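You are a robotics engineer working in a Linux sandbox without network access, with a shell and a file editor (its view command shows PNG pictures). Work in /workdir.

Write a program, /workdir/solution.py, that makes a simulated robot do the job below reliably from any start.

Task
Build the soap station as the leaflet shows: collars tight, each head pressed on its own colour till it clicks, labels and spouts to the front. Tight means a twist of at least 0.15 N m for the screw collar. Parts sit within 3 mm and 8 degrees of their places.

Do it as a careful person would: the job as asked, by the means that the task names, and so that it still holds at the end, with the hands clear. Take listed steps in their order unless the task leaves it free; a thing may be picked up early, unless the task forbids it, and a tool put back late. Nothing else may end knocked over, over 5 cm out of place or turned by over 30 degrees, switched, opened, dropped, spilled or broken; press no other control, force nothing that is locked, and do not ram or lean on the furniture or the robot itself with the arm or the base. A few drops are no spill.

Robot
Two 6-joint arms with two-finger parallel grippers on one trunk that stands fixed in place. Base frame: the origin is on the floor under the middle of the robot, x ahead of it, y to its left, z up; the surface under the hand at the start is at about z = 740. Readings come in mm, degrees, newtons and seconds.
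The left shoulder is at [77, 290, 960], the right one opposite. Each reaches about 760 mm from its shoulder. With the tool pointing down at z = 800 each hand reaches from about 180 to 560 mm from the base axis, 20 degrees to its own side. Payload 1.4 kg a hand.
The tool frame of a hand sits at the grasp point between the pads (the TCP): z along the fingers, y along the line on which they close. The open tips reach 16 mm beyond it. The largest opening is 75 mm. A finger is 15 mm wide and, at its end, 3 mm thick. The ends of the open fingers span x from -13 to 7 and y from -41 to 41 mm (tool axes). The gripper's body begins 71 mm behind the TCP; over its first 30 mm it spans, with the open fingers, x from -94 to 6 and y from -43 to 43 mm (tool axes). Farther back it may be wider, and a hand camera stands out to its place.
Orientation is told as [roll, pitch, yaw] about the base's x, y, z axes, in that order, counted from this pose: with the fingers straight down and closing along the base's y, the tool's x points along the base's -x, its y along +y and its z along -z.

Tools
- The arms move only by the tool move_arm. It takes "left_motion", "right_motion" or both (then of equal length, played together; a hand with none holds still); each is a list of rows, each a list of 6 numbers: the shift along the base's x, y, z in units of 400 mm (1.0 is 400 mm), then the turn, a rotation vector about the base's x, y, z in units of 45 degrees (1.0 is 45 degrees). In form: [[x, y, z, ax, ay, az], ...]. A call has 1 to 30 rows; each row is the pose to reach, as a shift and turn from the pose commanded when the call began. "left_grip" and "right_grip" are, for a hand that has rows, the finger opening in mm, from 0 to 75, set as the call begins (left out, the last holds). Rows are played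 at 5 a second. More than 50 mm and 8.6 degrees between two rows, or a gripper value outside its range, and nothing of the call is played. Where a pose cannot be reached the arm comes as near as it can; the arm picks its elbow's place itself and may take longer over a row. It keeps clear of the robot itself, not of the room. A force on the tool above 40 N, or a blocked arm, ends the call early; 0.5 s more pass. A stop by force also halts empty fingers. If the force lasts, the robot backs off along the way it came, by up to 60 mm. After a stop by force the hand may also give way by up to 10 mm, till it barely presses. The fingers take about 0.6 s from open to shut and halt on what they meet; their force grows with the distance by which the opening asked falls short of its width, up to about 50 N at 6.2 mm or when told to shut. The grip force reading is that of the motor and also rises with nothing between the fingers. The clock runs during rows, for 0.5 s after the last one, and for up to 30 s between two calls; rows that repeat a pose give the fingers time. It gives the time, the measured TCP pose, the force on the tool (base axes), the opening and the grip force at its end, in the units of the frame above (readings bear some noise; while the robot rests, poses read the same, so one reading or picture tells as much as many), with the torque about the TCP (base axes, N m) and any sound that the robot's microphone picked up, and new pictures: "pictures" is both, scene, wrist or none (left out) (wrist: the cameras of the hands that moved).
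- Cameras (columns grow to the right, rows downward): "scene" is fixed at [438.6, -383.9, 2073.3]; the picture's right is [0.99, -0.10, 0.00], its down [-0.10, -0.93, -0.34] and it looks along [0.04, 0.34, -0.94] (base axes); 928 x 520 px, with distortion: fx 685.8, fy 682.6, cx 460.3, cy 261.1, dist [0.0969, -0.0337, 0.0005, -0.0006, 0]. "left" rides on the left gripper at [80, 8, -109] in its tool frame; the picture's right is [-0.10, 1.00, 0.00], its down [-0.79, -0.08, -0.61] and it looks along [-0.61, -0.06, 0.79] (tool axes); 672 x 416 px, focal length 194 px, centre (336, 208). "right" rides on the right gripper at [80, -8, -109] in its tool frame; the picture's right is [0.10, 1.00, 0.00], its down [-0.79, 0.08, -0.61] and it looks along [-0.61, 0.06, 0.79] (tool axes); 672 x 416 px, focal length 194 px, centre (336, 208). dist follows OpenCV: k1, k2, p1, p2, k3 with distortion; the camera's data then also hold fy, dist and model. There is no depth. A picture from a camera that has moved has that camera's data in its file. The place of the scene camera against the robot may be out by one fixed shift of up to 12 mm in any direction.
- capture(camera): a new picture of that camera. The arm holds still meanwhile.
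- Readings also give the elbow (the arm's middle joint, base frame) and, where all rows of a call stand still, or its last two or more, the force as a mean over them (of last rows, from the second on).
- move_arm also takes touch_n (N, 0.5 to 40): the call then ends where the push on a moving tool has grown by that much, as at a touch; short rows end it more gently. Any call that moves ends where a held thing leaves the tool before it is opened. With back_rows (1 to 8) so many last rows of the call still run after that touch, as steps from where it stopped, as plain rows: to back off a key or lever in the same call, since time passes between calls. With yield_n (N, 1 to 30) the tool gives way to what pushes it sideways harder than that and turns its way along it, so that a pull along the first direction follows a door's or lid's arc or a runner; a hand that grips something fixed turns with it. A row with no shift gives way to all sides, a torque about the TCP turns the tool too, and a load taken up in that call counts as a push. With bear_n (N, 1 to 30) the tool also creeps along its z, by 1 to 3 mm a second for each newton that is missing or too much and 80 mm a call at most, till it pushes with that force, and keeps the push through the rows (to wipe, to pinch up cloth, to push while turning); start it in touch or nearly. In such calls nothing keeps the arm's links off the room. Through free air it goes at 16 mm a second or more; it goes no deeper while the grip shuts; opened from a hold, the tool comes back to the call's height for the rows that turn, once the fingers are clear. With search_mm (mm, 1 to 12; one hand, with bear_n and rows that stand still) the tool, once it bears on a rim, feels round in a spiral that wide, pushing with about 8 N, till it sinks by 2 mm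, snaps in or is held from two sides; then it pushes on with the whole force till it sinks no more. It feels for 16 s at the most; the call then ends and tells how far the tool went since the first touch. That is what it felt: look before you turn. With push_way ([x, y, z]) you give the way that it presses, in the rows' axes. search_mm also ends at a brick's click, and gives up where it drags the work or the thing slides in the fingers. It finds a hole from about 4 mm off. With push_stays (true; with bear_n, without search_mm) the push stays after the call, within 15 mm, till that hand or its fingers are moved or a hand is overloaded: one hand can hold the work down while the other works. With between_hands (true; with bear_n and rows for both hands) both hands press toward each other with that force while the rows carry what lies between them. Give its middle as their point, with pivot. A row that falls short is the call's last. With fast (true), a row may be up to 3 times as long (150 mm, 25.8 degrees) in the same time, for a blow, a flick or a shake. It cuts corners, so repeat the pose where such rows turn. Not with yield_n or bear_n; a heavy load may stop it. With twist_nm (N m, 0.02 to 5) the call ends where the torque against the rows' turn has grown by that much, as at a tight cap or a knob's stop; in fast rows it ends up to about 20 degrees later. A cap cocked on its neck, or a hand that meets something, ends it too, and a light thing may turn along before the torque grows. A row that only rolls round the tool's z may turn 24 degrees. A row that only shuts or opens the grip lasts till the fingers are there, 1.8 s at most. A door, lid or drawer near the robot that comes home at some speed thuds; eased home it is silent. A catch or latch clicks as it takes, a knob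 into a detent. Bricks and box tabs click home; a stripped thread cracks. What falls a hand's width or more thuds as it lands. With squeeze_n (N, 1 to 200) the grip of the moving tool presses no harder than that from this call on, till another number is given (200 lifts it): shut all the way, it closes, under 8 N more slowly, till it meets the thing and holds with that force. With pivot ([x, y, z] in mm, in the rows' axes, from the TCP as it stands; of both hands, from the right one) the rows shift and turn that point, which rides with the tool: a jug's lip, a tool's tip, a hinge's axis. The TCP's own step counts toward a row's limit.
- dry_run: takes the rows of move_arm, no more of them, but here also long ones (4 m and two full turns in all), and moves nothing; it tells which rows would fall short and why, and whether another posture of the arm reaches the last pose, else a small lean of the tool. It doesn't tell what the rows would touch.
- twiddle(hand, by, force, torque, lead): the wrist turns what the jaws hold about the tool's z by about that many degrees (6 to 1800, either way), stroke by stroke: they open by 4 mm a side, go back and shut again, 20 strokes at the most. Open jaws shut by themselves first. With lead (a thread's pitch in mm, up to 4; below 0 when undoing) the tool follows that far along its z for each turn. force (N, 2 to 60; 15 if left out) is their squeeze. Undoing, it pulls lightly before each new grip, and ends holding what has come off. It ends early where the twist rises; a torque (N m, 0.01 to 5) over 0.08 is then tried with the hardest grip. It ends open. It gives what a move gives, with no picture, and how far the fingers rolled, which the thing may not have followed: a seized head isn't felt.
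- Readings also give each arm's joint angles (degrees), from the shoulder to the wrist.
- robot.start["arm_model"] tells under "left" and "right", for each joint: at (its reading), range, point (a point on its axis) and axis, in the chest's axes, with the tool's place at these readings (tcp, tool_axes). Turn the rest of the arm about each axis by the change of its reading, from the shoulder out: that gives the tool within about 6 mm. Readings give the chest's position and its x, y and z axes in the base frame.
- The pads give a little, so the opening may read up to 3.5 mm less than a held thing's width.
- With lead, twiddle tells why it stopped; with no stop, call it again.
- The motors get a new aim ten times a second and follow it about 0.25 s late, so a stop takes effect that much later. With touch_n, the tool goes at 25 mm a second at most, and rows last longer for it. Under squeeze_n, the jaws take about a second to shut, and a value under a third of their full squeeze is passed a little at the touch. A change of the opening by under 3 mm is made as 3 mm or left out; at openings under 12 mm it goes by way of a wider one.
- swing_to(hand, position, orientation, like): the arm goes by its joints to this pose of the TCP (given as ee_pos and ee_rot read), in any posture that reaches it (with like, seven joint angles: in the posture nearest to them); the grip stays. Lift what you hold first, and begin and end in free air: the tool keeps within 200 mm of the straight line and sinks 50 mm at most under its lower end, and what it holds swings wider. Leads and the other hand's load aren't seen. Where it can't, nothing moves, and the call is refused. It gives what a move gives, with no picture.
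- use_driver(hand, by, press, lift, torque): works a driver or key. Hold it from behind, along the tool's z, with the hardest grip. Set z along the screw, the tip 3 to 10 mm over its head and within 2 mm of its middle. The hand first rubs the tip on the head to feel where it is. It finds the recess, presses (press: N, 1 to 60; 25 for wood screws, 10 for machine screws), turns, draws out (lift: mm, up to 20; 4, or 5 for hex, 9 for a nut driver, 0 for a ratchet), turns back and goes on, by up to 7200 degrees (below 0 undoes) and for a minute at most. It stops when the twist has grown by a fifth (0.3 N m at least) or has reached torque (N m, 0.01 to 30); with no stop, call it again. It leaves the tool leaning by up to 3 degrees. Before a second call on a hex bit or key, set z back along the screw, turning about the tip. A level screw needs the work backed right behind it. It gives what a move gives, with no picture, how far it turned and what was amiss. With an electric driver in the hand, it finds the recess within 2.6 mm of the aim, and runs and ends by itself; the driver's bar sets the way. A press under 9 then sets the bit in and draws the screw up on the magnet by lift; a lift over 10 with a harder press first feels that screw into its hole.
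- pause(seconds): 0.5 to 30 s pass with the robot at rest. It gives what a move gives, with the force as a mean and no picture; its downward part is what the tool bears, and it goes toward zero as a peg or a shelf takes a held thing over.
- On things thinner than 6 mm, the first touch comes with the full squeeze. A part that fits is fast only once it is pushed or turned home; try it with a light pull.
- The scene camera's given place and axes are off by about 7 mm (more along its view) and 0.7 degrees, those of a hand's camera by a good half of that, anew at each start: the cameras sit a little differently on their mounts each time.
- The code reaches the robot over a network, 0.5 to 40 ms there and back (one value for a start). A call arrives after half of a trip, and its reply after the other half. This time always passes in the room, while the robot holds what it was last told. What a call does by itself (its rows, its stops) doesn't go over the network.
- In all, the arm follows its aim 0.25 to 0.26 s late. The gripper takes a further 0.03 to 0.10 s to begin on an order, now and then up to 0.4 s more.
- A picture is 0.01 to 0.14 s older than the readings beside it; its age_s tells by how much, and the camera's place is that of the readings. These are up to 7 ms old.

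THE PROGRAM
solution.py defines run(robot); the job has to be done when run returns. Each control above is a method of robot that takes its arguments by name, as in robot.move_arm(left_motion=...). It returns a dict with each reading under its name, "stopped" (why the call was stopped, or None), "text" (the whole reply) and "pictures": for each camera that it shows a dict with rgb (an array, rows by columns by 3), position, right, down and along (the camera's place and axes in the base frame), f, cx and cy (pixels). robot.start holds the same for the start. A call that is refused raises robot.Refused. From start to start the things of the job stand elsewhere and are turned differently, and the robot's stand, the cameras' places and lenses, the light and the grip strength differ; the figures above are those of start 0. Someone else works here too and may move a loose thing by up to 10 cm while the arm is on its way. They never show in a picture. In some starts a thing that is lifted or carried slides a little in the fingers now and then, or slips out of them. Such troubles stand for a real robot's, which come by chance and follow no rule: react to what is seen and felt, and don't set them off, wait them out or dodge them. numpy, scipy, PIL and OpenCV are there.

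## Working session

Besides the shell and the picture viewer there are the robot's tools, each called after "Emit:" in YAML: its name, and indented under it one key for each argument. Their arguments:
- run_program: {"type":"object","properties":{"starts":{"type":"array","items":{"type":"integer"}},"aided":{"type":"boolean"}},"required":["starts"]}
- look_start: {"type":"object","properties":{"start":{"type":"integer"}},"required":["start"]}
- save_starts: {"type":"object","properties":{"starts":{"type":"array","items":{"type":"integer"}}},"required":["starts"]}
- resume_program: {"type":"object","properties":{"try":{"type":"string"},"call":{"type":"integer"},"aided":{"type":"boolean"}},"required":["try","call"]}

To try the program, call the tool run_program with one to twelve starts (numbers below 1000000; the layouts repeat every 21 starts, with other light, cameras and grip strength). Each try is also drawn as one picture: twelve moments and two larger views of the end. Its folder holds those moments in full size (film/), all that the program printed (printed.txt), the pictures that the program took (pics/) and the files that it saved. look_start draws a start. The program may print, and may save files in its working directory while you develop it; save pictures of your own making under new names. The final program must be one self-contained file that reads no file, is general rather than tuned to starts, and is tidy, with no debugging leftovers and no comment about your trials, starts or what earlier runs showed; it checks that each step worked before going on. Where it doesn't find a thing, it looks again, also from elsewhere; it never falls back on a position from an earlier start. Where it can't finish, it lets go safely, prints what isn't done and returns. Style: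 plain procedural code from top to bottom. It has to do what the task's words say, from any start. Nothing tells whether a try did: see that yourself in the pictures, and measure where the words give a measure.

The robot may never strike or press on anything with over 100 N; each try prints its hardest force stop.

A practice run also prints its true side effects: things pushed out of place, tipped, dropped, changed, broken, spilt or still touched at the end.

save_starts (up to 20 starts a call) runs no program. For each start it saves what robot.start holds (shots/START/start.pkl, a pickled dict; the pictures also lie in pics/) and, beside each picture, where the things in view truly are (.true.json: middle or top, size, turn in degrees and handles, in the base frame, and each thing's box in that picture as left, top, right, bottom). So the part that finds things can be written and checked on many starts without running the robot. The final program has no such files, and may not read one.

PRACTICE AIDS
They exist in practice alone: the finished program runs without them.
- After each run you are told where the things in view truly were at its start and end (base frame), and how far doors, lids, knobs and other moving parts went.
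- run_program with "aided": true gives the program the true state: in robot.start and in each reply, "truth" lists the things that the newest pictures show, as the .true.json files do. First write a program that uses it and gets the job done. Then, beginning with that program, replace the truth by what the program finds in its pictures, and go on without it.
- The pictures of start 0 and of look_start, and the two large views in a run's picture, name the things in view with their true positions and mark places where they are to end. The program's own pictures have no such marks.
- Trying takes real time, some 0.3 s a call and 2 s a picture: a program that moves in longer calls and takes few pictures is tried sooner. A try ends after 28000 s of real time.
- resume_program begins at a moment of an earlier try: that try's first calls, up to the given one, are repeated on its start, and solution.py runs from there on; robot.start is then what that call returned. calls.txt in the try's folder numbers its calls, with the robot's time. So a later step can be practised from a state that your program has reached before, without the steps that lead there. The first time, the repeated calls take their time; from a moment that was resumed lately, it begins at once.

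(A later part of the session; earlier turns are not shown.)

```bash
cd /workdir && cat src/10_poses.py src/20_shapes.py
```

```text
"""Build the soap station: bottles, locking bar, pump inserts, collars, pump heads.

Lengths are in mm and angles in degrees; a pose is a 4x4 matrix. Things are found by laying
models of their shapes on the hand cameras' pictures. The holder also serves as the gauge by
which the arms' readings are corrected.
"""
import itertools
import math

import cv2
import numpy as np
from scipy import ndimage
from scipy.linalg import block_diag
from scipy.optimize import least_squares
from scipy.spatial import ConvexHull
from scipy.spatial.transform import Rotation

TABLE = 740.0
SIDE = {'left': 1.0, 'right': -1.0}
COLOURS = ('purple', 'orange', 'teal')

JOB = {}      # the robot and its latest reply
ARMS = {}     # for each hand: its errors, its camera's mount, its command, what it holds
THINGS = {}   # for each thing that has been found: its kind, shape and pose


class Trouble(Exception):
    """A step did not work; it may be tried again."""


class Stuck(Exception):
    """The job can't be finished."""


# ---------------------------------------------------------------- poses

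DOWN = np.diag([-1.0, 1.0, -1.0, 1.0])


def shift(x=0.0, y=0.0, z=0.0):
    T = np.eye(4)
    T[:3, 3] = x, y, z
    return T


def turn(axis, angle):
    i, j = {'x': (1, 2), 'y': (2, 0), 'z': (0, 1)}[axis]
    c, s = math.cos(math.radians(angle)), math.sin(math.radians(angle))
    T = np.eye(4)
    T[i, i], T[i, j], T[j, i], T[j, j] = c, -s, s, c
    return T


def inverse(T):
    back = np.eye(4)
    back[:3, :3] = T[:3, :3].T
    back[:3, 3] = -T[:3, :3].T @ T[:3, 3]
    return back


def twist(six):
    """The pose for a rotation vector and a shift."""
    T = shift(*six[3:])
    T[:3, :3] = cv2.Rodrigues(np.radians(np.array(six[:3], float)))[0]
    return T


def untwist(T):
    return np.r_[Rotation.from_matrix(T[:3, :3]).as_rotvec(degrees=True), T[:3, 3]]


def moved(T, points):
    return np.asarray(points, float) @ T[:3, :3].T + T[:3, 3]


def wrapped(angle, period=360.0):
    return (angle + period / 2) % period - period / 2


def heading(T):
    return math.degrees(math.atan2(T[1, 0], T[0, 0]))


def slant(T):
    """How far a pose's z is from upright."""
    return math.degrees(math.acos(np.clip(T[2, 2], -1, 1)))


def upright(T, z):
    return shift(T[0, 3], T[1, 3], z) @ turn('z', heading(T))


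def raised(T, by):
    return shift(z=by) @ T


def apart(A, B):
    return float(np.linalg.norm(A[:3, 3] - B[:3, 3]))


def aim(point, yaw, lean=0.0, tilt=0.0):
    """A tool pose. Lean tips the fingers away from the camera, tilt along their closing line."""
    return shift(*point) @ turn('z', yaw) @ turn('y', -lean) @ turn('x', tilt) @ DOWN


def spread(sigmas, frame=np.eye(4)):
    """The covariance of a small twist, given its deviations in a frame with this pose."""
    R, (x, y, z) = frame[:3, :3], frame[:3, 3]
    lever = np.radians(np.array([[0, -z, y], [z, 0, -x], [-y, x, 0]]))
    carry = np.block([[R, np.zeros((3, 3))], [lever @ R, R]])
    return carry @ np.diag(np.square(sigmas)) @ carry.T


# ---------------------------------------------------------------- the arms' geometry

JOINTS_LOW = np.array([-148, -88, 14, -88, 2, -118.0])
JOINTS_HIGH = np.array([173, 118, 175, 88, 178, 118.0])
UPPER_ARM, FOREARM = 264.0, math.hypot(245, 60)


def shoulder(hand):
    return shift(60, 300 * SIDE[hand], 960)


def forward(hand, q):
    """The tool's pose, from the shoulder, for six joint angles."""
    s = SIDE[hand]
    return (turn('z', -s * q[0]) @ shift(20) @ turn('y', q[1]) @ shift(z=UPPER_ARM) @ turn('y', q[2] - 90)
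            @ shift(245, 0, 60) @ turn('y', q[3]) @ shift(74) @ turn('z', s * (q[4] - 90))
            @ turn('x', -s * q[5]) @ shift(166.3, 0, -44) @ turn('y', 90))


def backward(hand, T):
    """The joint angles for a tool pose given from the shoulder, and the reach left over."""
    s = SIDE[hand]
    wrist = T[:3, 3] - T[:3, :3] @ (44, 0, 166.3)
    azimuth = math.degrees(math.atan2(wrist[1], wrist[0]))
    local = turn('z', -azimuth) @ T
    yaw = math.degrees(math.asin(max(-1.0, min(1.0, local[1, 2]))))
    pitch = math.atan2(-local[2, 2], local[0, 2])
    out = math.hypot(wrist[0], wrist[1]) - 20 - 74 * math.cos(pitch)
    up = wrist[2] + 74 * math.sin(pitch)
    span = math.hypot(out, up)
    bend = math.acos(max(-1.0, min(1.0, (span ** 2 - UPPER_ARM ** 2 - FOREARM ** 2) / (2 * UPPER_ARM * FOREARM))))
    lift = math.atan2(out, up) - math.atan2(FOREARM * math.sin(bend), UPPER_ARM + FOREARM * math.cos(bend))
    lift, elbow, pitch = map(math.degrees, (lift, bend + math.atan2(60, 245), pitch))
    rest = turn('z', -yaw) @ turn('y', -pitch) @ local
    roll = math.degrees(math.atan2(rest[2, 1], rest[1, 1]))
    q = np.array([-s * azimuth, lift, elbow, pitch - lift - elbow + 90, 90 + s * yaw, -s * roll])
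    return q, UPPER_ARM + FOREARM - span


def true_pose(hand, q, errors):
    """Where the tool truly is. The errors are those of the joints, the shoulder and the tool."""
    return shoulder(hand) @ twist(errors[6:12]) @ forward(hand, q + errors[:6]) @ twist(errors[12:])


def set_errors(hand, errors):
    ARMS[hand].update(errors=errors, from_room=inverse(shoulder(hand) @ twist(errors[6:12])),
                      from_tool=inverse(twist(errors[12:])))


def joints_for(hand, T):
    """The joint readings at which the tool truly has this pose, and the reach left over."""
    arm = ARMS[hand]
    q, spare = backward(hand, arm['from_room'] @ T @ arm['from_tool'])
    return q - arm['errors'][:6], spare


def leeway(hand, T):
    """How well a pose is within the arm's range: the least margin, in mm or degrees."""
    q, spare = joints_for(hand, T)
    return min(spare, (q - JOINTS_LOW).min(), (JOINTS_HIGH - q).min())


def read_pose(hand):
    reply = JOB['reply']
    roll, pitch, yaw = reply[hand + '_ee_rot']
    return aim(reply[hand + '_ee_pos'], yaw, -pitch, roll)


def read_joints(hand):
    return backward(hand, inverse(shoulder(hand)) @ read_pose(hand))[0]


def tool(hand):
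    return true_pose(hand, read_joints(hand), ARMS[hand]['errors'])
# ---------------------------------------------------------------- shapes

FLOOR = 12.0          # the holder's floor above the table
PITCH = 75.0          # from one pocket to the next
NECK_TOP = 118.0      # above a bottle's foot
BAR_HOLE = 14.3
BAR_SEAT = 102.0      # the posts' shoulders above the table


def solid(corners, paint, step=3.0, holes=()):
    """A convex solid with points along its edges and the normals of the faces that meet there.

    Holes, as (x, radius), go right through it along z.
    """
    corners = np.array(corners, float)
    hull = ConvexHull(corners)
    samples = []
    for face, (triangle, neighbours) in enumerate(zip(hull.simplices, hull.neighbors)):
        for k, other in enumerate(neighbours):
            first, second = hull.equations[face, :3], hull.equations[other, :3]
            if other > face and first @ second < 0.9999:
                a, b = corners[np.delete(triangle, k)]
                length = np.linalg.norm(b - a)
                count = max(1, round(length / step))
                samples += [np.r_[a + (b - a) * (i + 0.5) / count, (b - a) / length, first, second, length / count]
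                            for i in range(count)]
    for (x, radius), (z, up) in itertools.product(holes, ((corners[:, 2].min(), -1), (corners[:, 2].max(), 1))):
        count = round(radius * 5)
        for c, s in ((math.cos(a), math.sin(a)) for a in np.arange(count) * 2 * math.pi / count):
            samples.append(np.r_[x + radius * c, radius * s, z, -s, c, 0, 0, 0, up, -c, -s, 0, 2 * math.pi / 5])
    samples = np.array(samples)
    middle = (corners.min(0) + corners.max(0)) / 2
    return dict(paint=paint, holes=holes, corners=corners[hull.vertices], planes=np.unique(hull.equations.round(6), axis=0),
                middle=middle, radius=np.linalg.norm(corners - middle, axis=1).max(), points=samples[:, :3],
                tangents=samples[:, 3:6], first=samples[:, 6:9], second=samples[:, 9:12], lengths=samples[:, 12])


def box(xs, ys, zs, paint):
    return solid(list(itertools.product(xs, ys, zs)), paint)


def lathe(profile, paint, x=0.0, y=0.0, sides=20):
    """A round solid from (radius, height) pairs."""
    widen = 2 / (1 + math.cos(math.pi / sides))
    return solid([(x + widen * r * math.cos(a), y + widen * r * math.sin(a), z) for r, z in profile
                  for a in np.arange(sides) * 2 * math.pi / sides], paint, 2.0)


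def disc(radius, z, paint, x=0.0):
    return lathe([(radius, z), (radius, z + 0.1)], paint, x)


def holder_shape():
    """The front, with the name plates, is towards -y."""
    shape = [box((-136.5, 136.5), (-42.8, 42.8), (FLOOR - 0.3, FLOOR), 'steel')]
    wall = [(25.2, FLOOR), (29.5, FLOOR), (29.5, FLOOR + 24.1), (25.2, FLOOR + 21.6)]
    for x, colour in zip((-PITCH, 0, PITCH), COLOURS):
        for yaw in (0, 90, 180, 270):
            shape.append(solid(moved(shift(x) @ turn('z', yaw), [(u, s * u, z) for u, z in wall for s in (-1, 1)]),
                               'black'))
        shape.append(box((x - 23.3, x + 23.3), (-29.8, -29.5), (FLOOR + 1.5, FLOOR + 18), colour))
    for x in (-122, 122):
        shape.append(lathe([(7, FLOOR), (7, BAR_SEAT)], 'post', x))
        shape.append(lathe([(4, BAR_SEAT), (4, 116.3), (2, 118.3)], 'post', x))
    return shape


def bottle_shape(colour):
    """The label is towards -y."""
    corner = [(20.7 + 3 * math.cos(a) - inset, 20.7 + 3 * math.sin(a) - inset, z) for a in np.radians([0, 45, 90])
              for z, inset in ((0, 1.5), (2, 0), (87.5, 0), (89.5, 1.5))]
    return [solid(np.vstack([moved(turn('z', yaw), corner) for yaw in (0, 90, 180, 270)]), colour),
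            lathe([(12, 89.5), (12, NECK_TOP + 0.3)], colour), disc(8.5, NECK_TOP + 0.3, 'hole'),
            box((-19.5, 19.5), (-23.9, -23.7), (33, 77), 'label')]


def insert_shape():
    """Heights count from the underside of the flange."""
    return [lathe([(11.9, 0), (11.9, 2)], 'white'), lathe([(6.35, 2), (6.35, 18)], 'white'),
            lathe([(3.25, 18), (3.25, 31.4)], 'white'), lathe([(2.7, -31), (7, -26.5), (7, 0)], 'white'),
            lathe([(2.7, -95), (2.7, -31)], 'white')]


def collar_shape():
    return [lathe([(16.5, 0), (16.5, 17), (15.7, 18)], 'chrome'), disc(15.7, 18, 'mirror'), disc(7.3, 18.1, 'bore')]


def head_shape(colour):
    """The spout is towards -y."""
    return [lathe([(11.1, 0.2), (11.1, 10.2)], colour), lathe([(13.2, 10.2), (13.2, 16.5), (12.2, 17.5)], colour),
            box((-3.8, 3.8), (-39.7, 0), (12.4, 16.7), colour)]


def bar_shape():
    return [solid(list(itertools.product((-135, 135), (-20.8, 20.8), (0, 10.9))), 'black',
                  holes=[(x, BAR_HOLE) for x in (-PITCH, 0, PITCH)])]


def rest_shape():
    return [box((-106, 106), (-6, 6), (0, 12), 'wood')] + [box((x - 6, x + 6), (-30, 30), (0, 12), 'wood')
                                                           for x in (-100, 100)]


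def block_shape():
    return [box((-90, 90), (-27.5, 27.5), (0, 100), 'wood')]


def leaflet_shape():
    """It leans back, towards +y, from its lower edge."""
    return [box((-210, 210), (0, 30), (0, 3), 'paper'),
            solid([(x, y, z) for x in (-210, 210) for y, z in ((0, 0), (135, 265), (135, 0))], 'label', 9)]


def stand_shape():
    return [box((-62, 163), (-433, 433), (790, 858), 'black')]


# The room that each kind takes up, as upright prisms with rounded corners:
# x, y, half length, half width, corner radius, bottom, top.
BULK = dict(
    holder=[(0, 0, 137, 43, 0, 0, FLOOR), (0, 0, 105, 30, 0, 0, 37),
            (-122, 0, 7, 7, 7, 0, BAR_SEAT), (122, 0, 7, 7, 7, 0, BAR_SEAT),
            (-122, 0, 4, 4, 4, 0, 119), (122, 0, 4, 4, 4, 0, 119)],
    bottle=[(0, 0, 24, 24, 3, 0, 89.5), (0, 0, 12, 12, 12, 0, NECK_TOP)],
    bar=[(0, 0, 135, 21, 0, 0, 11)],
    rest=[(0, 0, 106, 6, 0, 0, 12), (-100, 0, 6, 30, 0, 0, 12), (100, 0, 6, 30, 0, 0, 12)],
    block=[(0, 0, 90, 27.5, 0, 0, 100)],
    leaflet=[(0, z / 2 + 50, 220, 60, 0, z, z + 45) for z in range(0, 270, 45)],
    stand=[(50, 0, 112, 432, 0, 790, 858), (60, 300, 50, 50, 50, 850, 1010), (60, -300, 50, 50, 50, 850, 1010)],
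    insert=[(0, 0, 12, 12, 12, 0, 2), (0, 0, 6.5, 6.5, 6.5, -95, 18.5), (0, 0, 3.5, 3.5, 3.5, 0, 31.5)],
    collar=[(0, 0, 16.5, 16.5, 16.5, 0, 18)],
    head=[(0, 0, 13.5, 13.5, 13.5, 0, 18), (0, -20, 4, 20, 0, 12, 17)])

# A finger from its tip back, as (z, least x, thickness); its flat side is at x = 7.5.
FINGER = ((17, -7, 2.5), (-13, -28, 6.5), (-54, -88, 24), (-71, -92, 24))

# The fingers' outlines as the left hand's camera sees them, in the tool's axes with the jaws shut.
FINGER_OUTLINES = {
    -1: [(-27.2, -23.7, -61.7), (7.3, -23.9, -61.6), (7.6, -23.5, -54), (7.6, -6.4, -13.4), (7.3, -2.1, 11.6),
         (5.5, -1.4, 18.5), (-6.7, -0.3, 15.2), (-50.7, -2.7, -34.6)],
    1: [(-42, 1, -25.2), (-7.1, -0.7, 14.6), (3.6, 0.1, 18), (6.7, 1.4, 14.3), (7.4, 6, -13.5),
        (7.1, 21.6, -50.1), (4.6, 23.5, -68.5), (-37.3, 24.8, -67.5)]}


def finger_shape(side, grown=0.0):
    return [solid([(x, side * y, z + grown) for z, back, thick in pair for x in (back - grown, 7.5 + grown)
                   for y in (-grown, thick + grown)], 'hand') for pair in zip(FINGER, FINGER[1:])]


def corners_of(shape):
    return np.vstack([piece['corners'] for piece in shape])


def skin(shape, step):
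    """Points all over the solids of a shape, about a step apart."""
    points = []
    for piece in shape:
        for a, b, c in piece['corners'][ConvexHull(piece['corners']).simplices]:
            n = int(max(np.linalg.norm(b - a), np.linalg.norm(c - a), np.linalg.norm(c - b)) / step * 2) + 1
            points += [a + (b - a) * i / n + (c - a) * j / n for i in range(n + 1) for j in range(n + 1 - i)]
    points = np.vstack([corners_of(shape), points])
    return points[np.unique(np.round(points / step), axis=0, return_index=True)[1]]


PALM = [box((-94, 8), (-45, 45), (-101, -66), 'hand'), lathe([(31, -240), (31, -101)], 'hand', -44, 0, 10)]
FINGER_MASKS = {side: finger_shape(side, 1.2) for side in (-1, 1)}
FINGER_SKINS = {side: np.vstack([skin(finger_shape(side)[:1], 4), skin(finger_shape(side)[1:], 9)]) for side in (-1, 1)}
PALM_SKINS = {hand: skin(PALM + [box((-15, 75), (3 * s, 13 * s), (-131, -117), 'hand'),
                                 box((73, 100), (-5 * s, 21 * s), (-131, -103), 'hand')], 13)
              for hand, s in SIDE.items()}


def add_thing(name, kind, pose=None, colour=None):
    """Note a thing. Its pose is None while it is not known. It may sit on a base; its seat is its pose there."""
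    shapes = dict(holder=holder_shape, bottle=bottle_shape, bar=bar_shape, rest=rest_shape, block=block_shape,
                  insert=insert_shape, collar=collar_shape, head=head_shape, leaflet=leaflet_shape, stand=stand_shape)
    shape = shapes[kind](colour) if colour else shapes[kind]()
    size = np.linalg.norm(corners_of(shape), axis=1).max()
    THINGS[name] = dict(name=name, kind=kind, colour=colour, shape=shape, size=size, pose=pose, last=pose,
                        skin=skin(shape, 9), hand=None, base=None, seat=None, votes=0, tried=[])
    return THINGS[name]


def group(base):
    """A thing and all that sits on it, each with its pose on the base."""
    return [(base, np.eye(4))] + [(thing, thing['seat']) for thing in THINGS.values() if thing['base'] == base['name']]


def set_pose(base, pose):
    for thing, seat in group(base):
        thing['pose'] = None if pose is None else pose @ seat
        thing['last'] = thing['last'] if pose is None else thing['pose']


def set_seat(thing, base, seat):
    thing.update(base=base['name'], seat=seat)
    set_pose(base, base['pose'])
```

```bash
cd /workdir && cat src/30_fit.py src/40_find.py
```

```text
# ---------------------------------------------------------------- laying shapes on pictures

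# Brightness, red less green, and yellow less blue, all relative to the table top.
PAINTS = dict(table=(1, 0, 0), steel=(0.85, 0.04, -0.2), post=(0.9, 0.03, -0.13), black=(0.15, 0, -0.03),
              purple=(0.38, 0.28, -0.18), orange=(0.58, 0.43, 0.56), teal=(0.45, -0.43, -0.33), wood=(0.6, 0.2, 0.3),
              white=(0.95, 0, -0.15), label=(1, 0, -0.1), paper=(1, 0, -0.12), hand=(0.15, 0, 0), hole=(0.1, 0, 0),
              chrome=(0.8, 0, -0.1), mirror=(0.7, 0, -0.1), bore=(0.15, 0, 0))
CHANGEABLE = ('post', 'white', 'chrome', 'mirror', 'bore')   # may look lighter or darker than their surroundings
TONE_WEIGHTS = np.array([1, 2, 2.0])


def project(view, points):
    """Pixels for points in the camera's axes."""
    return points[..., :2] / np.maximum(points[..., 2:], 1e-3) * view['f'] + view['centre']


def rays(view, pixels):
    return np.c_[(pixels - view['centre']) / view['f'], np.ones(len(pixels))]


def sample(image, pixels):
    pixels = pixels.astype(np.float32)
    return cv2.remap(image, pixels[..., 0], pixels[..., 1], cv2.INTER_LINEAR, borderMode=cv2.BORDER_REPLICATE)


def tones_of(rgb):
    """The picture in the tones of PAINTS. The table is the bright, yellowish bulk of its upper half."""
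    some = rgb[2:len(rgb) // 2, 2::4].reshape(-1, 3).astype(np.float32)
    some = some[some.sum(1) >= np.median(some.sum(1))]
    yellow = (some[:, 0] + some[:, 1]) / 2 / (some[:, 2] + 1)
    low, high = np.percentile(yellow, (40, 85))
    c = rgb / np.maximum(np.median(some[(yellow >= low) & (yellow <= high)], axis=0), 1)
    return np.dstack([c.mean(2), c[..., 0] - c[..., 1], (c[..., 0] + c[..., 1]) / 2 - c[..., 2]]).astype(np.float32)


def make_view(hand, picture):
    """A picture with the readings and the holding that go with it."""
    return dict(hand=hand, tones=tones_of(picture['rgb']), f=picture['f'],
                centre=np.array([picture['cx'], picture['cy']]) - 0.5, joints=read_joints(hand),
                opening=JOB['reply'][hand + '_opening'], held=ARMS[hand]['held'], grasp=ARMS[hand]['grasp'])


def camera(view):
    arm = ARMS[view['hand']]
    return true_pose(view['hand'], view['joints'], arm['errors']) @ arm['mount']


def hand_pieces(view):
    """The solids of the hand, each with its pose in the camera's axes."""
    T = inverse(ARMS[view['hand']]['mount'])
    return [(T, piece) for piece in PALM] + [(T @ shift(y=side * view['opening'] / 2), piece)
                                             for side in (-1, 1) for piece in FINGER_MASKS[side]]


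def surroundings(view, without=()):
    """The solids of the hand and of the known things, each with its pose in the camera's axes."""
    pieces, from_room = hand_pieces(view), inverse(camera(view))
    for name, thing in THINGS.items():
        if name in without:
            continue
        if name == view['held']:
            T = inverse(view['grasp'] @ ARMS[view['hand']]['mount'])
        elif thing['hand'] is None and thing['pose'] is not None:
            T = from_room @ thing['pose']
        else:
            continue
        pieces += [(T, piece) for piece in thing['shape']]
    return pieces


def cast(directions, pieces):
    """For each ray: the depth and the number of the first piece that it meets, or -1."""
    depth, hit = np.full(len(directions), np.inf), np.full(len(directions), -1)
    units = directions / np.linalg.norm(directions, axis=1, keepdims=True)
    for number, (T, piece) in enumerate(pieces):
        middle = moved(T, piece['middle'])
        near = np.flatnonzero(middle @ middle - (units @ middle) ** 2 < piece['radius'] ** 2)
        if len(near):
            normals = piece['planes'][:, :3] @ T[:3, :3].T
            slope = directions[near] @ normals.T + 1e-12
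            at = (normals @ T[:3, 3] - piece['planes'][:, 3]) / slope
            enter, leave = np.where(slope < 0, at, 0).max(1), np.where(slope > 0, at, np.inf).min(1)
            first = (enter < leave) & (enter > 0) & (enter < depth[near])
            for x, radius in piece['holes']:
                ends = [moved(inverse(T), directions[near] * np.minimum(t, 1e4)[:, None]) for t in (enter, leave)]
                first &= np.maximum(*(np.hypot(end[:, 0] - x, end[:, 1]) for end in ends)) > radius
            depth[near[first]], hit[near[first]] = enter[first], number
    return depth, hit


def across(view, points, tangents):
    """Pixels of points on edges, the edges' normals in the picture, and pixels per mm along them."""
    pixels = project(view, points)
    along = (project(view, points + 0.1 * tangents) - pixels) * 10
    scale = np.linalg.norm(along, axis=1) + 1e-9
    return pixels, np.c_[along[:, 1], -along[:, 0]] / scale[:, None], scale


def in_picture(view, points, border=4):
    pixels = project(view, points)
    height, width = view['tones'].shape[:2]
    return (points[..., 2] > 15) & (np.abs(pixels - (width / 2, height / 2)) < (width / 2 - border, height / 2 - border)).all(-1)


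def outline(view, own, others):
    """Points on the visible outlines of the own pieces, with the paints on both sides."""
    found = []
    for number, (T, piece) in enumerate(own):
        sight = inverse(T)[:3, 3] - piece['points']
        rim = ((sight * piece['first']).sum(1) > 0) != ((sight * piece['second']).sum(1) > 0)
        found.append(np.c_[moved(T, piece['points'][rim]), piece['tangents'][rim] @ T[:3, :3].T,
                           (piece['first'] + piece['second'])[rim] @ T[:3, :3].T, piece['lengths'][rim],
                           np.full(rim.sum(), number)])
    found = np.vstack(found)
    found = found[in_picture(view, found[:, :3])]
    points, outward, numbers = found[:, :3], found[:, 6:9], found[:, 10].astype(int)
    pixels, normals, scale = across(view, points, found[:, 3:6])
    normals *= np.sign(((project(view, points + 0.1 * outward) - pixels) * normals).sum(1))[:, None]
    pieces = own + others
    depth, hit = cast(rays(view, np.vstack([pixels + k * normals for k in (0, -0.7, 0.7, 2)])), pieces)
    paints = np.array([piece['paint'] for _, piece in pieces] + ['table'])
    _, inner, outer, beyond = paints[hit.reshape(4, -1)]
    clear = ((depth[:len(points)] > points[:, 2] - 0.5) & (inner == paints[numbers]) & (outer != inner)
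             & (beyond == outer) & (outer != 'hand'))
    edges = dict(points=points, pixels=pixels, normals=normals, inner=inner, outer=outer,
                 weights=np.minimum(found[:, 9] * scale / 3, 1))
    return {key: value[clear] for key, value in edges.items()}


def steps(edges, change):
    """How well changes of tone, several for each edge point, match the paints there; 1 is a fair match."""
    due = np.array([np.subtract(PAINTS[b], PAINTS[a]) for a, b in zip(edges['inner'], edges['outer'])]) * TONE_WEIGHTS
    size = np.linalg.norm(due, axis=1, keepdims=True) + 1e-6
    signed = np.einsum('nsc,nc->ns', change, due / size * TONE_WEIGHTS) / (0.22 * size + 0.03)
    either = np.isin(edges['inner'], CHANGEABLE) & ~np.isin(edges['outer'], ('black', 'hole'))
    return np.where(either[:, None], np.linalg.norm(change * (1, 1.5, 1.5), axis=2) / 0.11, signed)


def crossings(view, edges, reach):
    """Where along each edge point's normal the picture has a matching edge, and how clearly."""
    offsets = np.arange(-reach - 1.5, reach + 1.6, 0.5)
    normals = edges['normals']
    line = edges['pixels'][:, None] + offsets[None, :, None] * normals[:, None]
    beside = np.c_[-normals[:, 1], normals[:, 0]][:, None]
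    tones = sum(sample(view['tones'], line + k * beside) for k in (-1, 0, 1)) / 3
    match = steps(edges, tones[:, 4:] - tones[:, :-4])
    before, here, after = match[:, :-2], match[:, 1:-1], match[:, 2:]
    peak = (here > before) & (here >= after) & (here > 0)
    at = offsets[3:-3] + np.where(peak, 0.25 * (after - before) / np.where(peak, 2 * here - before - after, 1), 0)
    return at, np.where(peak, 1 - 1 / (1 + np.abs(here) ** 3), 0)


def best_slide(view, edges, reach):
    """The shift of the whole outline, in pixels, at which it matches the picture best."""
    smooth = cv2.GaussianBlur(view['tones'], (0, 0), 1.0)
    slides = np.mgrid[-reach:reach + 0.1:1.5, -reach:reach + 0.1:1.5].reshape(2, -1).T
    outer, inner = (sample(smooth, (edges['pixels'] + k * edges['normals'])[:, None] + slides) for k in (1.5, -1.5))
    return slides[(edges['weights'] @ np.clip(steps(edges, outer - inner), -0.5, 2)).argmax()]


def fit(view, guess, trace, prior, reach=6, slide=0):
    """Adjust a pose in the camera's axes until the outline that trace gives for it lies on the picture's edges.

    Gives the pose, the information on it, the doubt that is left, the share of the outline that was
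    found, and its length. A seventh unknown takes up how much blur and sharpening widen the outline.
    """
    T, stiffness, change = guess, np.linalg.inv(block_diag(prior, 0.25 ** 2)), np.zeros(7)
    stages = [(reach, (reach / 1.5, reach / 2, reach / 3, reach / 4)), (4, (2, 1.5, 1.2, 1)), (2, (1, 0.8, 0.7, 0.6))]
    for span, widths in ([(slide, ())] if slide else []) + stages:
        edges = trace(T)
        weights, normals = edges['weights'], edges['normals']
        if weights.sum() < 5:
            return dict(pose=guess, information=np.zeros((6, 6)), doubt=prior, share=0.0, length=0.0)
        local = moved(inverse(T), edges['points'])
        slopes = np.stack([((project(view, moved(T @ twist(d), local)) - edges['pixels']) * normals).sum(1) * 100
                           for d in np.eye(6) * 0.01] + [np.ones(len(local))], 1)
        pull, change[:6] = stiffness[:, :6] @ untwist(inverse(guess) @ T), 0
        if widths:
            at, clearness = crossings(view, edges, span)
        else:
            weighted = slopes.T * weights / 4
            change = np.linalg.solve(weighted @ slopes + stiffness, weighted @ normals @ best_slide(view, edges, span) - pull)
        for width in np.repeat(widths, 2):
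            votes = clearness * np.exp(-0.5 * ((at - (slopes @ change)[:, None]) / width) ** 2)
            total = votes.sum(1)
            weighted = slopes.T * (weights * total / (total + 0.1)) / (2 * width ** 2)
            change = np.linalg.solve(weighted @ slopes + stiffness, weighted @ ((votes * at).sum(1) / (total + 1e-9)) - pull)
        T = T @ twist(change[:6])
    doubt = np.linalg.inv(weighted @ slopes + stiffness)[:6, :6]
    return dict(pose=T, information=np.linalg.inv(doubt) - stiffness[:6, :6], doubt=doubt, length=float(weights.sum()),
                share=float(weights @ np.minimum(total, 1) / weights.sum()))


def fit_things(view, members, guess, doubt, slide=0, sway=(0.15, 0.4)):
    """Fit a rigid group of (thing, pose in the group) in the room; sway is the doubt about the camera's pose."""
    eye = camera(view)
    guess = inverse(eye) @ guess
    others = surroundings(view, [thing['name'] for thing, _ in members])

    def trace(T):
        return outline(view, [(T @ place, piece) for thing, place in members for piece in thing['shape']], others)

    result = fit(view, guess, trace, doubt + spread(np.repeat(sway, 3), inverse(guess)), slide=slide)
    return dict(result, in_camera=result['pose'], pose=eye @ result['pose'])


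def fit_thing(view, thing, doubt, guess=None, **options):
    return fit_things(view, [(thing, np.eye(4))], thing['pose'] if guess is None else guess, doubt, **options)


# ---------------------------------------------------------------- calibration

def finger_edges(view, T):
    """Points on the outlines of the fingers, for a pose of the tool in the camera's axes."""
    s, points, tangents = SIDE[view['hand']], [], []
    for side, chain in FINGER_OUTLINES.items():
        chain = (np.array(chain) + (0, side * view['opening'] / 2, 0)) * (1, s, 1)
        for a, b in zip(chain, chain[1:]):
            length = np.linalg.norm(b - a)
            count = max(1, int(length / 3))
            points += [a + (b - a) * (i + 0.5) / count for i in range(count)]
            tangents += [(b - a) / length * s] * count
    points = moved(T, points)
    pixels, normals, _ = across(view, points, np.array(tangents) @ T[:3, :3].T)
    return dict(points=points, pixels=pixels, normals=normals, weights=np.ones(len(points)),
                inner=np.full(len(points), 'hand'), outer=np.full(len(points), 'table'))


def calibrate_mount(hand, views):
    """Find how the camera sits on the hand. The fingers stand out in the mean of several pictures."""
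    view = dict(views[-1], tones=np.mean([v['tones'] for v in views], axis=0))
    mount = ARMS[hand]['mount']
    result = fit(view, inverse(mount), lambda T: finger_edges(view, T), spread((0.4, 0.4, 0.4, 3, 3, 5), mount), 20)
    if result['share'] < 0.5:
        raise Trouble(f'the {hand} camera does not show its fingers')
    ARMS[hand]['mount'] = inverse(result['pose'])


ERROR_SIZES = np.array([1, 1, 1, 3, 3, 3, 0.7, 0.7, 0.7, 10, 10, 6, 0.2, 0.2, 0.2, 2, 2, 3])


def calibrate_arms(sightings):
    """Find the arms' errors and the holder's pose from (view, fit of the holder) pairs."""
    start = THINGS['holder']['pose']
    scatter = spread((0.1, 0.1, 0.1, 0.4, 0.4, 0.4))
    roots = [np.linalg.cholesky(np.linalg.inv(np.linalg.inv(result['information'] + np.eye(6) * 1e-3) + scatter)).T
             for _, result in sightings]

    def unpack(x):
        return dict(left=x[:18], right=x[18:36]), start @ twist((0, 0, x[36], x[37], x[38], 0))

    def misfit(x):
        errors, holder = unpack(x)
        terms = [x[:36] / np.tile(ERROR_SIZES, 2), x[36:] / 100]
        for (view, result), root in zip(sightings, roots):
            eye = true_pose(view['hand'], view['joints'], errors[view['hand']]) @ ARMS[view['hand']]['mount']
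            terms.append(root @ untwist(inverse(eye @ result['in_camera']) @ holder))
        return np.concatenate(terms)

    first = np.r_[ARMS['left']['errors'], ARMS['right']['errors'], 0, 0, 0]
    errors, THINGS['holder']['pose'] = unpack(least_squares(misfit, first, loss='soft_l1', f_scale=2, ftol=1e-4).x)
    for hand in SIDE:
        set_errors(hand, errors[hand])
# ---------------------------------------------------------------- finding things

# For each paint: the least and the most of brightness, of redness and of yellowness.
TINTS = dict(table=((0.62, -0.08, -0.05), (2, 0.08, 0.17)), black=((0, -0.15, -0.25), (0.33, 0.15, 0.2)),
             purple=((0, 0.17, -1), (2, 2, 0.12)), orange=((0, 0.35, 0.52), (2, 2, 3)), teal=((0, -2, -2), (2, -0.18, -0.04)),
             wood=((0.28, 0.12, 0.2), (2, 0.35, 0.5)), label=((0.5, -0.13, -0.2), (2, 0.13, 0.12)),
             paper=((0.5, -0.1, -0.3), (2, 0.1, -0.045)), white=((0.6, -0.1, -0.3), (2, 0.1, -0.045)),
             bore=((0, -0.15, -0.25), (0.42, 0.22, 0.4)))
CELL = 4.0
PLAN = np.stack(np.meshgrid(np.arange(120, 920, CELL), np.arange(-700, 701, CELL), indexing='ij'), -1)
SYMMETRY = dict(holder=180, bottle=90, bar=180, block=180, collar=1)

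# How each kind may rest above the table, the usual way first. The bar lies on its rest, the table or the bottles.
RESTS = dict(bar=[shift(z=12), shift(), shift(z=FLOOR + NECK_TOP - 5)],
             bottle=[shift(), shift(-45, 0, 24) @ turn('y', 90)],
             insert=[shift(z=12) @ turn('y', 84.5)],
             collar=[shift()],
             head=[shift(), shift(z=17.7) @ turn('y', 180)])


def painted(view, paint):
    """Which pixels may show this paint. Chrome is whatever does not look like the table."""
    if paint in ('chrome', 'mirror'):
        return 1 - painted(view, 'table')
    tones = view['tones']
    return cv2.inRange(np.dstack([tones[..., 0], tones[..., 1:] / (tones[..., :1] + 0.1)]), *TINTS[paint]) / np.float32(255)


def uncovered(view):
    """Which pixels show neither the hand nor a known thing."""
    mask = np.ones(view['tones'].shape[:2], np.uint8)
    for T, piece in surroundings(view):
        corners = moved(T, piece['corners'])
        if corners[:, 2].max() > 15:
            corners[:, 2] = np.maximum(corners[:, 2], 5)
            cv2.fillConvexPoly(mask, cv2.convexHull(project(view, corners).round().astype(np.int32)), 0)
    return cv2.erode(mask, np.ones((5, 5))).astype(np.float32)


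def evidence(views, plan, slices):
    """For each (paint, height), a map over the plan with the share of the views that show the paint there."""
    sums = np.zeros((len(slices), *plan.shape[:2], 2), np.float32)
    for view in views:
        free, from_room = uncovered(view), inverse(camera(view))
        layers = {paint: np.dstack([painted(view, paint) * free, free]) for paint in {paint for paint, _ in slices}}
        level = (plan @ from_room[:3, :2].T + from_room[:3, 3]).astype(np.float32)
        for total, (paint, z) in zip(sums, slices):
            points = level + np.float32((TABLE + z) * from_room[:3, 2])
            pixels = points[..., :2] / np.maximum(points[..., 2:], 1) * np.float32(view['f']) + np.float32(view['centre'])
            weight = np.minimum(1, (1.3 * view['f']) ** 2 / np.einsum('ijk,ijk->ij', points, points)) * (points[..., 2] > 15)
            total += cv2.remap(layers[paint], pixels, None, cv2.INTER_LINEAR) * weight[..., None]
    return sums[..., 0] / (sums[..., 1] + 0.15)


def stencils(thing, rest):
    """Level cuts through a resting thing, as (paint, height): weights that add up to 1 on it and -1 round it."""
    half = int(np.linalg.norm(moved(rest, corners_of(thing['shape']))[:, :2], axis=1).max() / CELL) + 6
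    x, y = np.mgrid[-half:half + 1, -half:half + 1] * CELL
    cuts = {}
    for member, seat in (item for item in group(thing) if item[0] is thing or item[0]['kind'] == 'bottle'):
        paint = member['colour'] or ('black' if member['kind'] == 'holder' else member['shape'][0]['paint'])
        pieces = [piece for piece in member['shape'] if piece['paint'] == paint]
        heights = moved(rest @ seat, corners_of(pieces))[:, 2]
        for z in heights.min() + np.ptp(heights) * np.array((0.15, 0.5, 0.83)):
            points = moved(inverse(rest @ seat), np.dstack([x, y, np.full(x.shape, z)]))
            inside = np.any([(points @ p['planes'][:, :3].T + p['planes'][:, 3]).max(-1) < 1 for p in pieces], axis=0)
            away = ndimage.distance_transform_edt(~inside) * CELL
            cuts[paint, z] = inside, (away > 5) & (away < 17)
    if thing['kind'] == 'collar' and slant(rest) < 45:
        cuts = {(paint, z): cuts[paint, z], ('bore', 18): (np.hypot(x, y) < 5, np.abs(np.hypot(x, y) - 18) < 6)}
    if thing['kind'] == 'leaflet':
        front, ends = (np.abs(x) < 210) & (np.abs(y + 20) < 16), (np.abs(np.abs(x) - 225) < 10) & (np.abs(y) < 16)
        cuts = {(paint, 2): (inside, front | ends), ('table', 2): (front | ends, inside)}
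    return {key: np.float32(on / on.sum() - off / off.sum()) for key, (on, off) in cuts.items() if on.any()}


def candidates(thing, views, rest, count, centre=(450, 0), reach=900):
    """The best few (score, pose) for a thing that rests in this way within reach of a point; 1 is the top score."""
    cuts = stencils(thing, rest)
    near = np.abs(PLAN - centre) < reach + thing['size']
    plan = PLAN[near[:, 0, 0]][:, near[0, :, 1]]
    maps = evidence(views, plan, list(cuts))
    allowed = (np.linalg.norm(plan - centre, axis=2) < reach) & (np.hypot(plan[..., 0] - 60, np.abs(plan[..., 1]) - 300) < 850)
    period = SYMMETRY.get(thing['kind'], 360) if slant(rest) < 45 and len(cuts) <= 3 else 360
    found = []
    for yaw in range(0, period, 4 if thing['size'] > 130 else 10):
        score = 1
        for chart, cut in zip(maps, cuts.values()):
            turned = cv2.warpAffine(cut, cv2.getRotationMatrix2D((len(cut) // 2,) * 2, yaw, 1), cut.shape)
            score = score * np.maximum(cv2.filter2D(chart, -1, turned), 0.02) ** (1 / len(cuts))
        peaks = np.argwhere((score == cv2.dilate(score, np.ones((9, 9)))) & allowed & (score > 0.1))
        found += [(float(score[i, j]), plan[i, j], yaw) for i, j in peaks]
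    best = []
    for score, place, yaw in sorted(found, key=lambda item: -item[0]):
        if len(best) < count and all(math.dist(place, p) > 30 or abs(wrapped(yaw - a, period)) > 25 for _, p, a in best):
            best.append((score, place, yaw))
    return [(score, shift(*place, TABLE) @ turn('z', yaw) @ rest) for score, place, yaw in best]


def clearest(views, thing, pose, count):
    """The views that show most of a thing's outline at this pose."""
    def length(view):
        T = inverse(camera(view)) @ pose
        if not in_picture(view, T[:3, 3], -40):
            return 0
        return outline(view, [(T, piece) for piece in thing['shape']], hand_pieces(view))['weights'].sum()
    return [view for seen, view in sorted(zip(map(length, views), views), key=lambda item: -item[0])[:count] if seen > 8]


def refined(views, thing, pose, doubt):
    """Fit a thing that rests on the table to several views. Gives its pose and the share of its outline found."""
    found, length = 0.0, 1e-6
    for number, view in enumerate(views + views[:1]):
        result = fit_things(view, group(thing), pose, doubt, slide=0 if number else 9, sway=(0.2, 1))
        pose, doubt = result['pose'], result['doubt'] + on_table(pose, 0.5, 0.5)
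        found, length = found + result['share'] * result['length'], length + result['length']
    return pose, found / length


def on_table(pose, place, yaw):
    """The doubt about a thing that can only shift and turn on the table."""
    return spread((0.05, 0.05, yaw, place, place, 0.3), inverse(pose) @ shift(*pose[:3, 3]))


def turned_like(pose, other):
    """A pose, or the same turned round, whichever is more like another."""
    return pose @ turn('z', 180 * round((heading(other) - heading(pose)) / 180))


def find(thing, views, ways=1, **region):
    """Search the views for a thing on the table, in its first few ways of resting. Tells whether it was found."""
    set_pose(thing, None)
    found = []
    for rest in RESTS.get(thing['kind'], [shift()])[:ways]:
        for score, guess in candidates(thing, views, rest, 6 if thing['kind'] == 'collar' else 3, **region):
            if thing['kind'] in ('holder', 'block') and thing['last'] is not None:
                guess = turned_like(guess, thing['last'])
            perched = rest[2, 3] > BAR_SEAT
            doubt = on_table(guess, 6, 12) + spread((8, 4, 0, 0, 0, 8)) * perched
            pose, share = refined(clearest(views, thing, guess, 3), thing, guess, doubt)
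            if score > 0.2 and share > 0.35:
                found.append((score * share, pose if perched else upright(pose @ inverse(rest), TABLE) @ rest))
    if found:
        set_pose(thing, max(found, key=lambda item: item[0])[1])
        thing['votes'] = 0
        if thing['kind'] == 'bar' and abs(thing['pose'][2, 3] - TABLE - 12) < 1:
            add_thing('rest', 'rest', upright(thing['pose'], TABLE))
    return bool(found)


def looks_bare(view, thing):
    """Whether a view shows mostly table where a thing should be."""
    T = inverse(camera(view)) @ thing['pose']
    points = moved(T, thing['skin'])
    pixels = project(view, points[in_picture(view, points)])
    hit = cast(rays(view, pixels), [(T, piece) for piece in thing['shape']] + surroundings(view, [thing['name']]))[1]
    own = (hit >= 0) & (hit < len(thing['shape']))
    return own.any() and sample(painted(view, 'table'), pixels[None, own]).mean() > 0.4


def tally(view, thing, T, paints):
    """How many pixels would show these paints on a thing's front, for a pose in the camera's axes, and how many do."""
    corners = corners_of(piece for piece in thing['shape'] if piece['paint'] in paints)
    sight = inverse(T)[:3, 3] - corners.mean(0)
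    pixels = project(view, moved(T, corners)[in_picture(view, moved(T, corners), -60)])
    counts = np.zeros(2)
    if len(pixels) and -sight[1] > 0.3 * np.linalg.norm(sight):
        low, high = np.clip([pixels.min(0), pixels.max(0) + 1], 0, view['tones'].shape[1::-1]).astype(int)
        step = max(1, round(math.sqrt(np.prod(high - low) / 900)))
        rows, columns = np.mgrid[low[1]:high[1]:step, low[0]:high[0]:step].reshape(2, -1)
        own = [(T, piece) for piece in thing['shape']]
        hit = cast(rays(view, np.c_[columns, rows]), own + surroundings(view, [thing['name']]))[1]
        for number, piece in enumerate(thing['shape']):
            if piece['paint'] in paints:
                shown = painted(view, piece['paint'])[rows, columns][hit == number]
                counts += step ** 2 * np.array([len(shown), shown.sum()])
    return counts


def front_votes(thing, view):
    """For each turn that leaves a bottle's or the holder's outline as it is: how much a view speaks for it."""
    paints, par = (COLOURS, 0.15) if thing['kind'] == 'holder' else (['label'], 0.2)
    result = fit_thing(view, thing, on_table(thing['pose'], 1, 1), slide=15, sway=(0.5, 3))
    due, seen = np.transpose([tally(view, thing, result['in_camera'] @ turn('z', yaw), paints)
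                              for yaw in range(0, 360, SYMMETRY[thing['kind']])])
    return (seen / par - due) / (due + 150) * (result['share'] > 0.3)


def find_front(thing, views):
    """Turn a bottle's or the holder's pose so that its label or name plates are most likely in front."""
    votes = thing['votes'] + sum(front_votes(thing, view) for view in views)
    set_pose(thing, thing['pose'] @ turn('z', votes.argmax() * SYMMETRY[thing['kind']]))
    thing['votes'] = np.roll(votes, -votes.argmax())


def front_in_doubt(thing):
    return thing['kind'] in ('holder', 'bottle') and thing['votes'][0] < thing['votes'][1:].max() + 0.5
```

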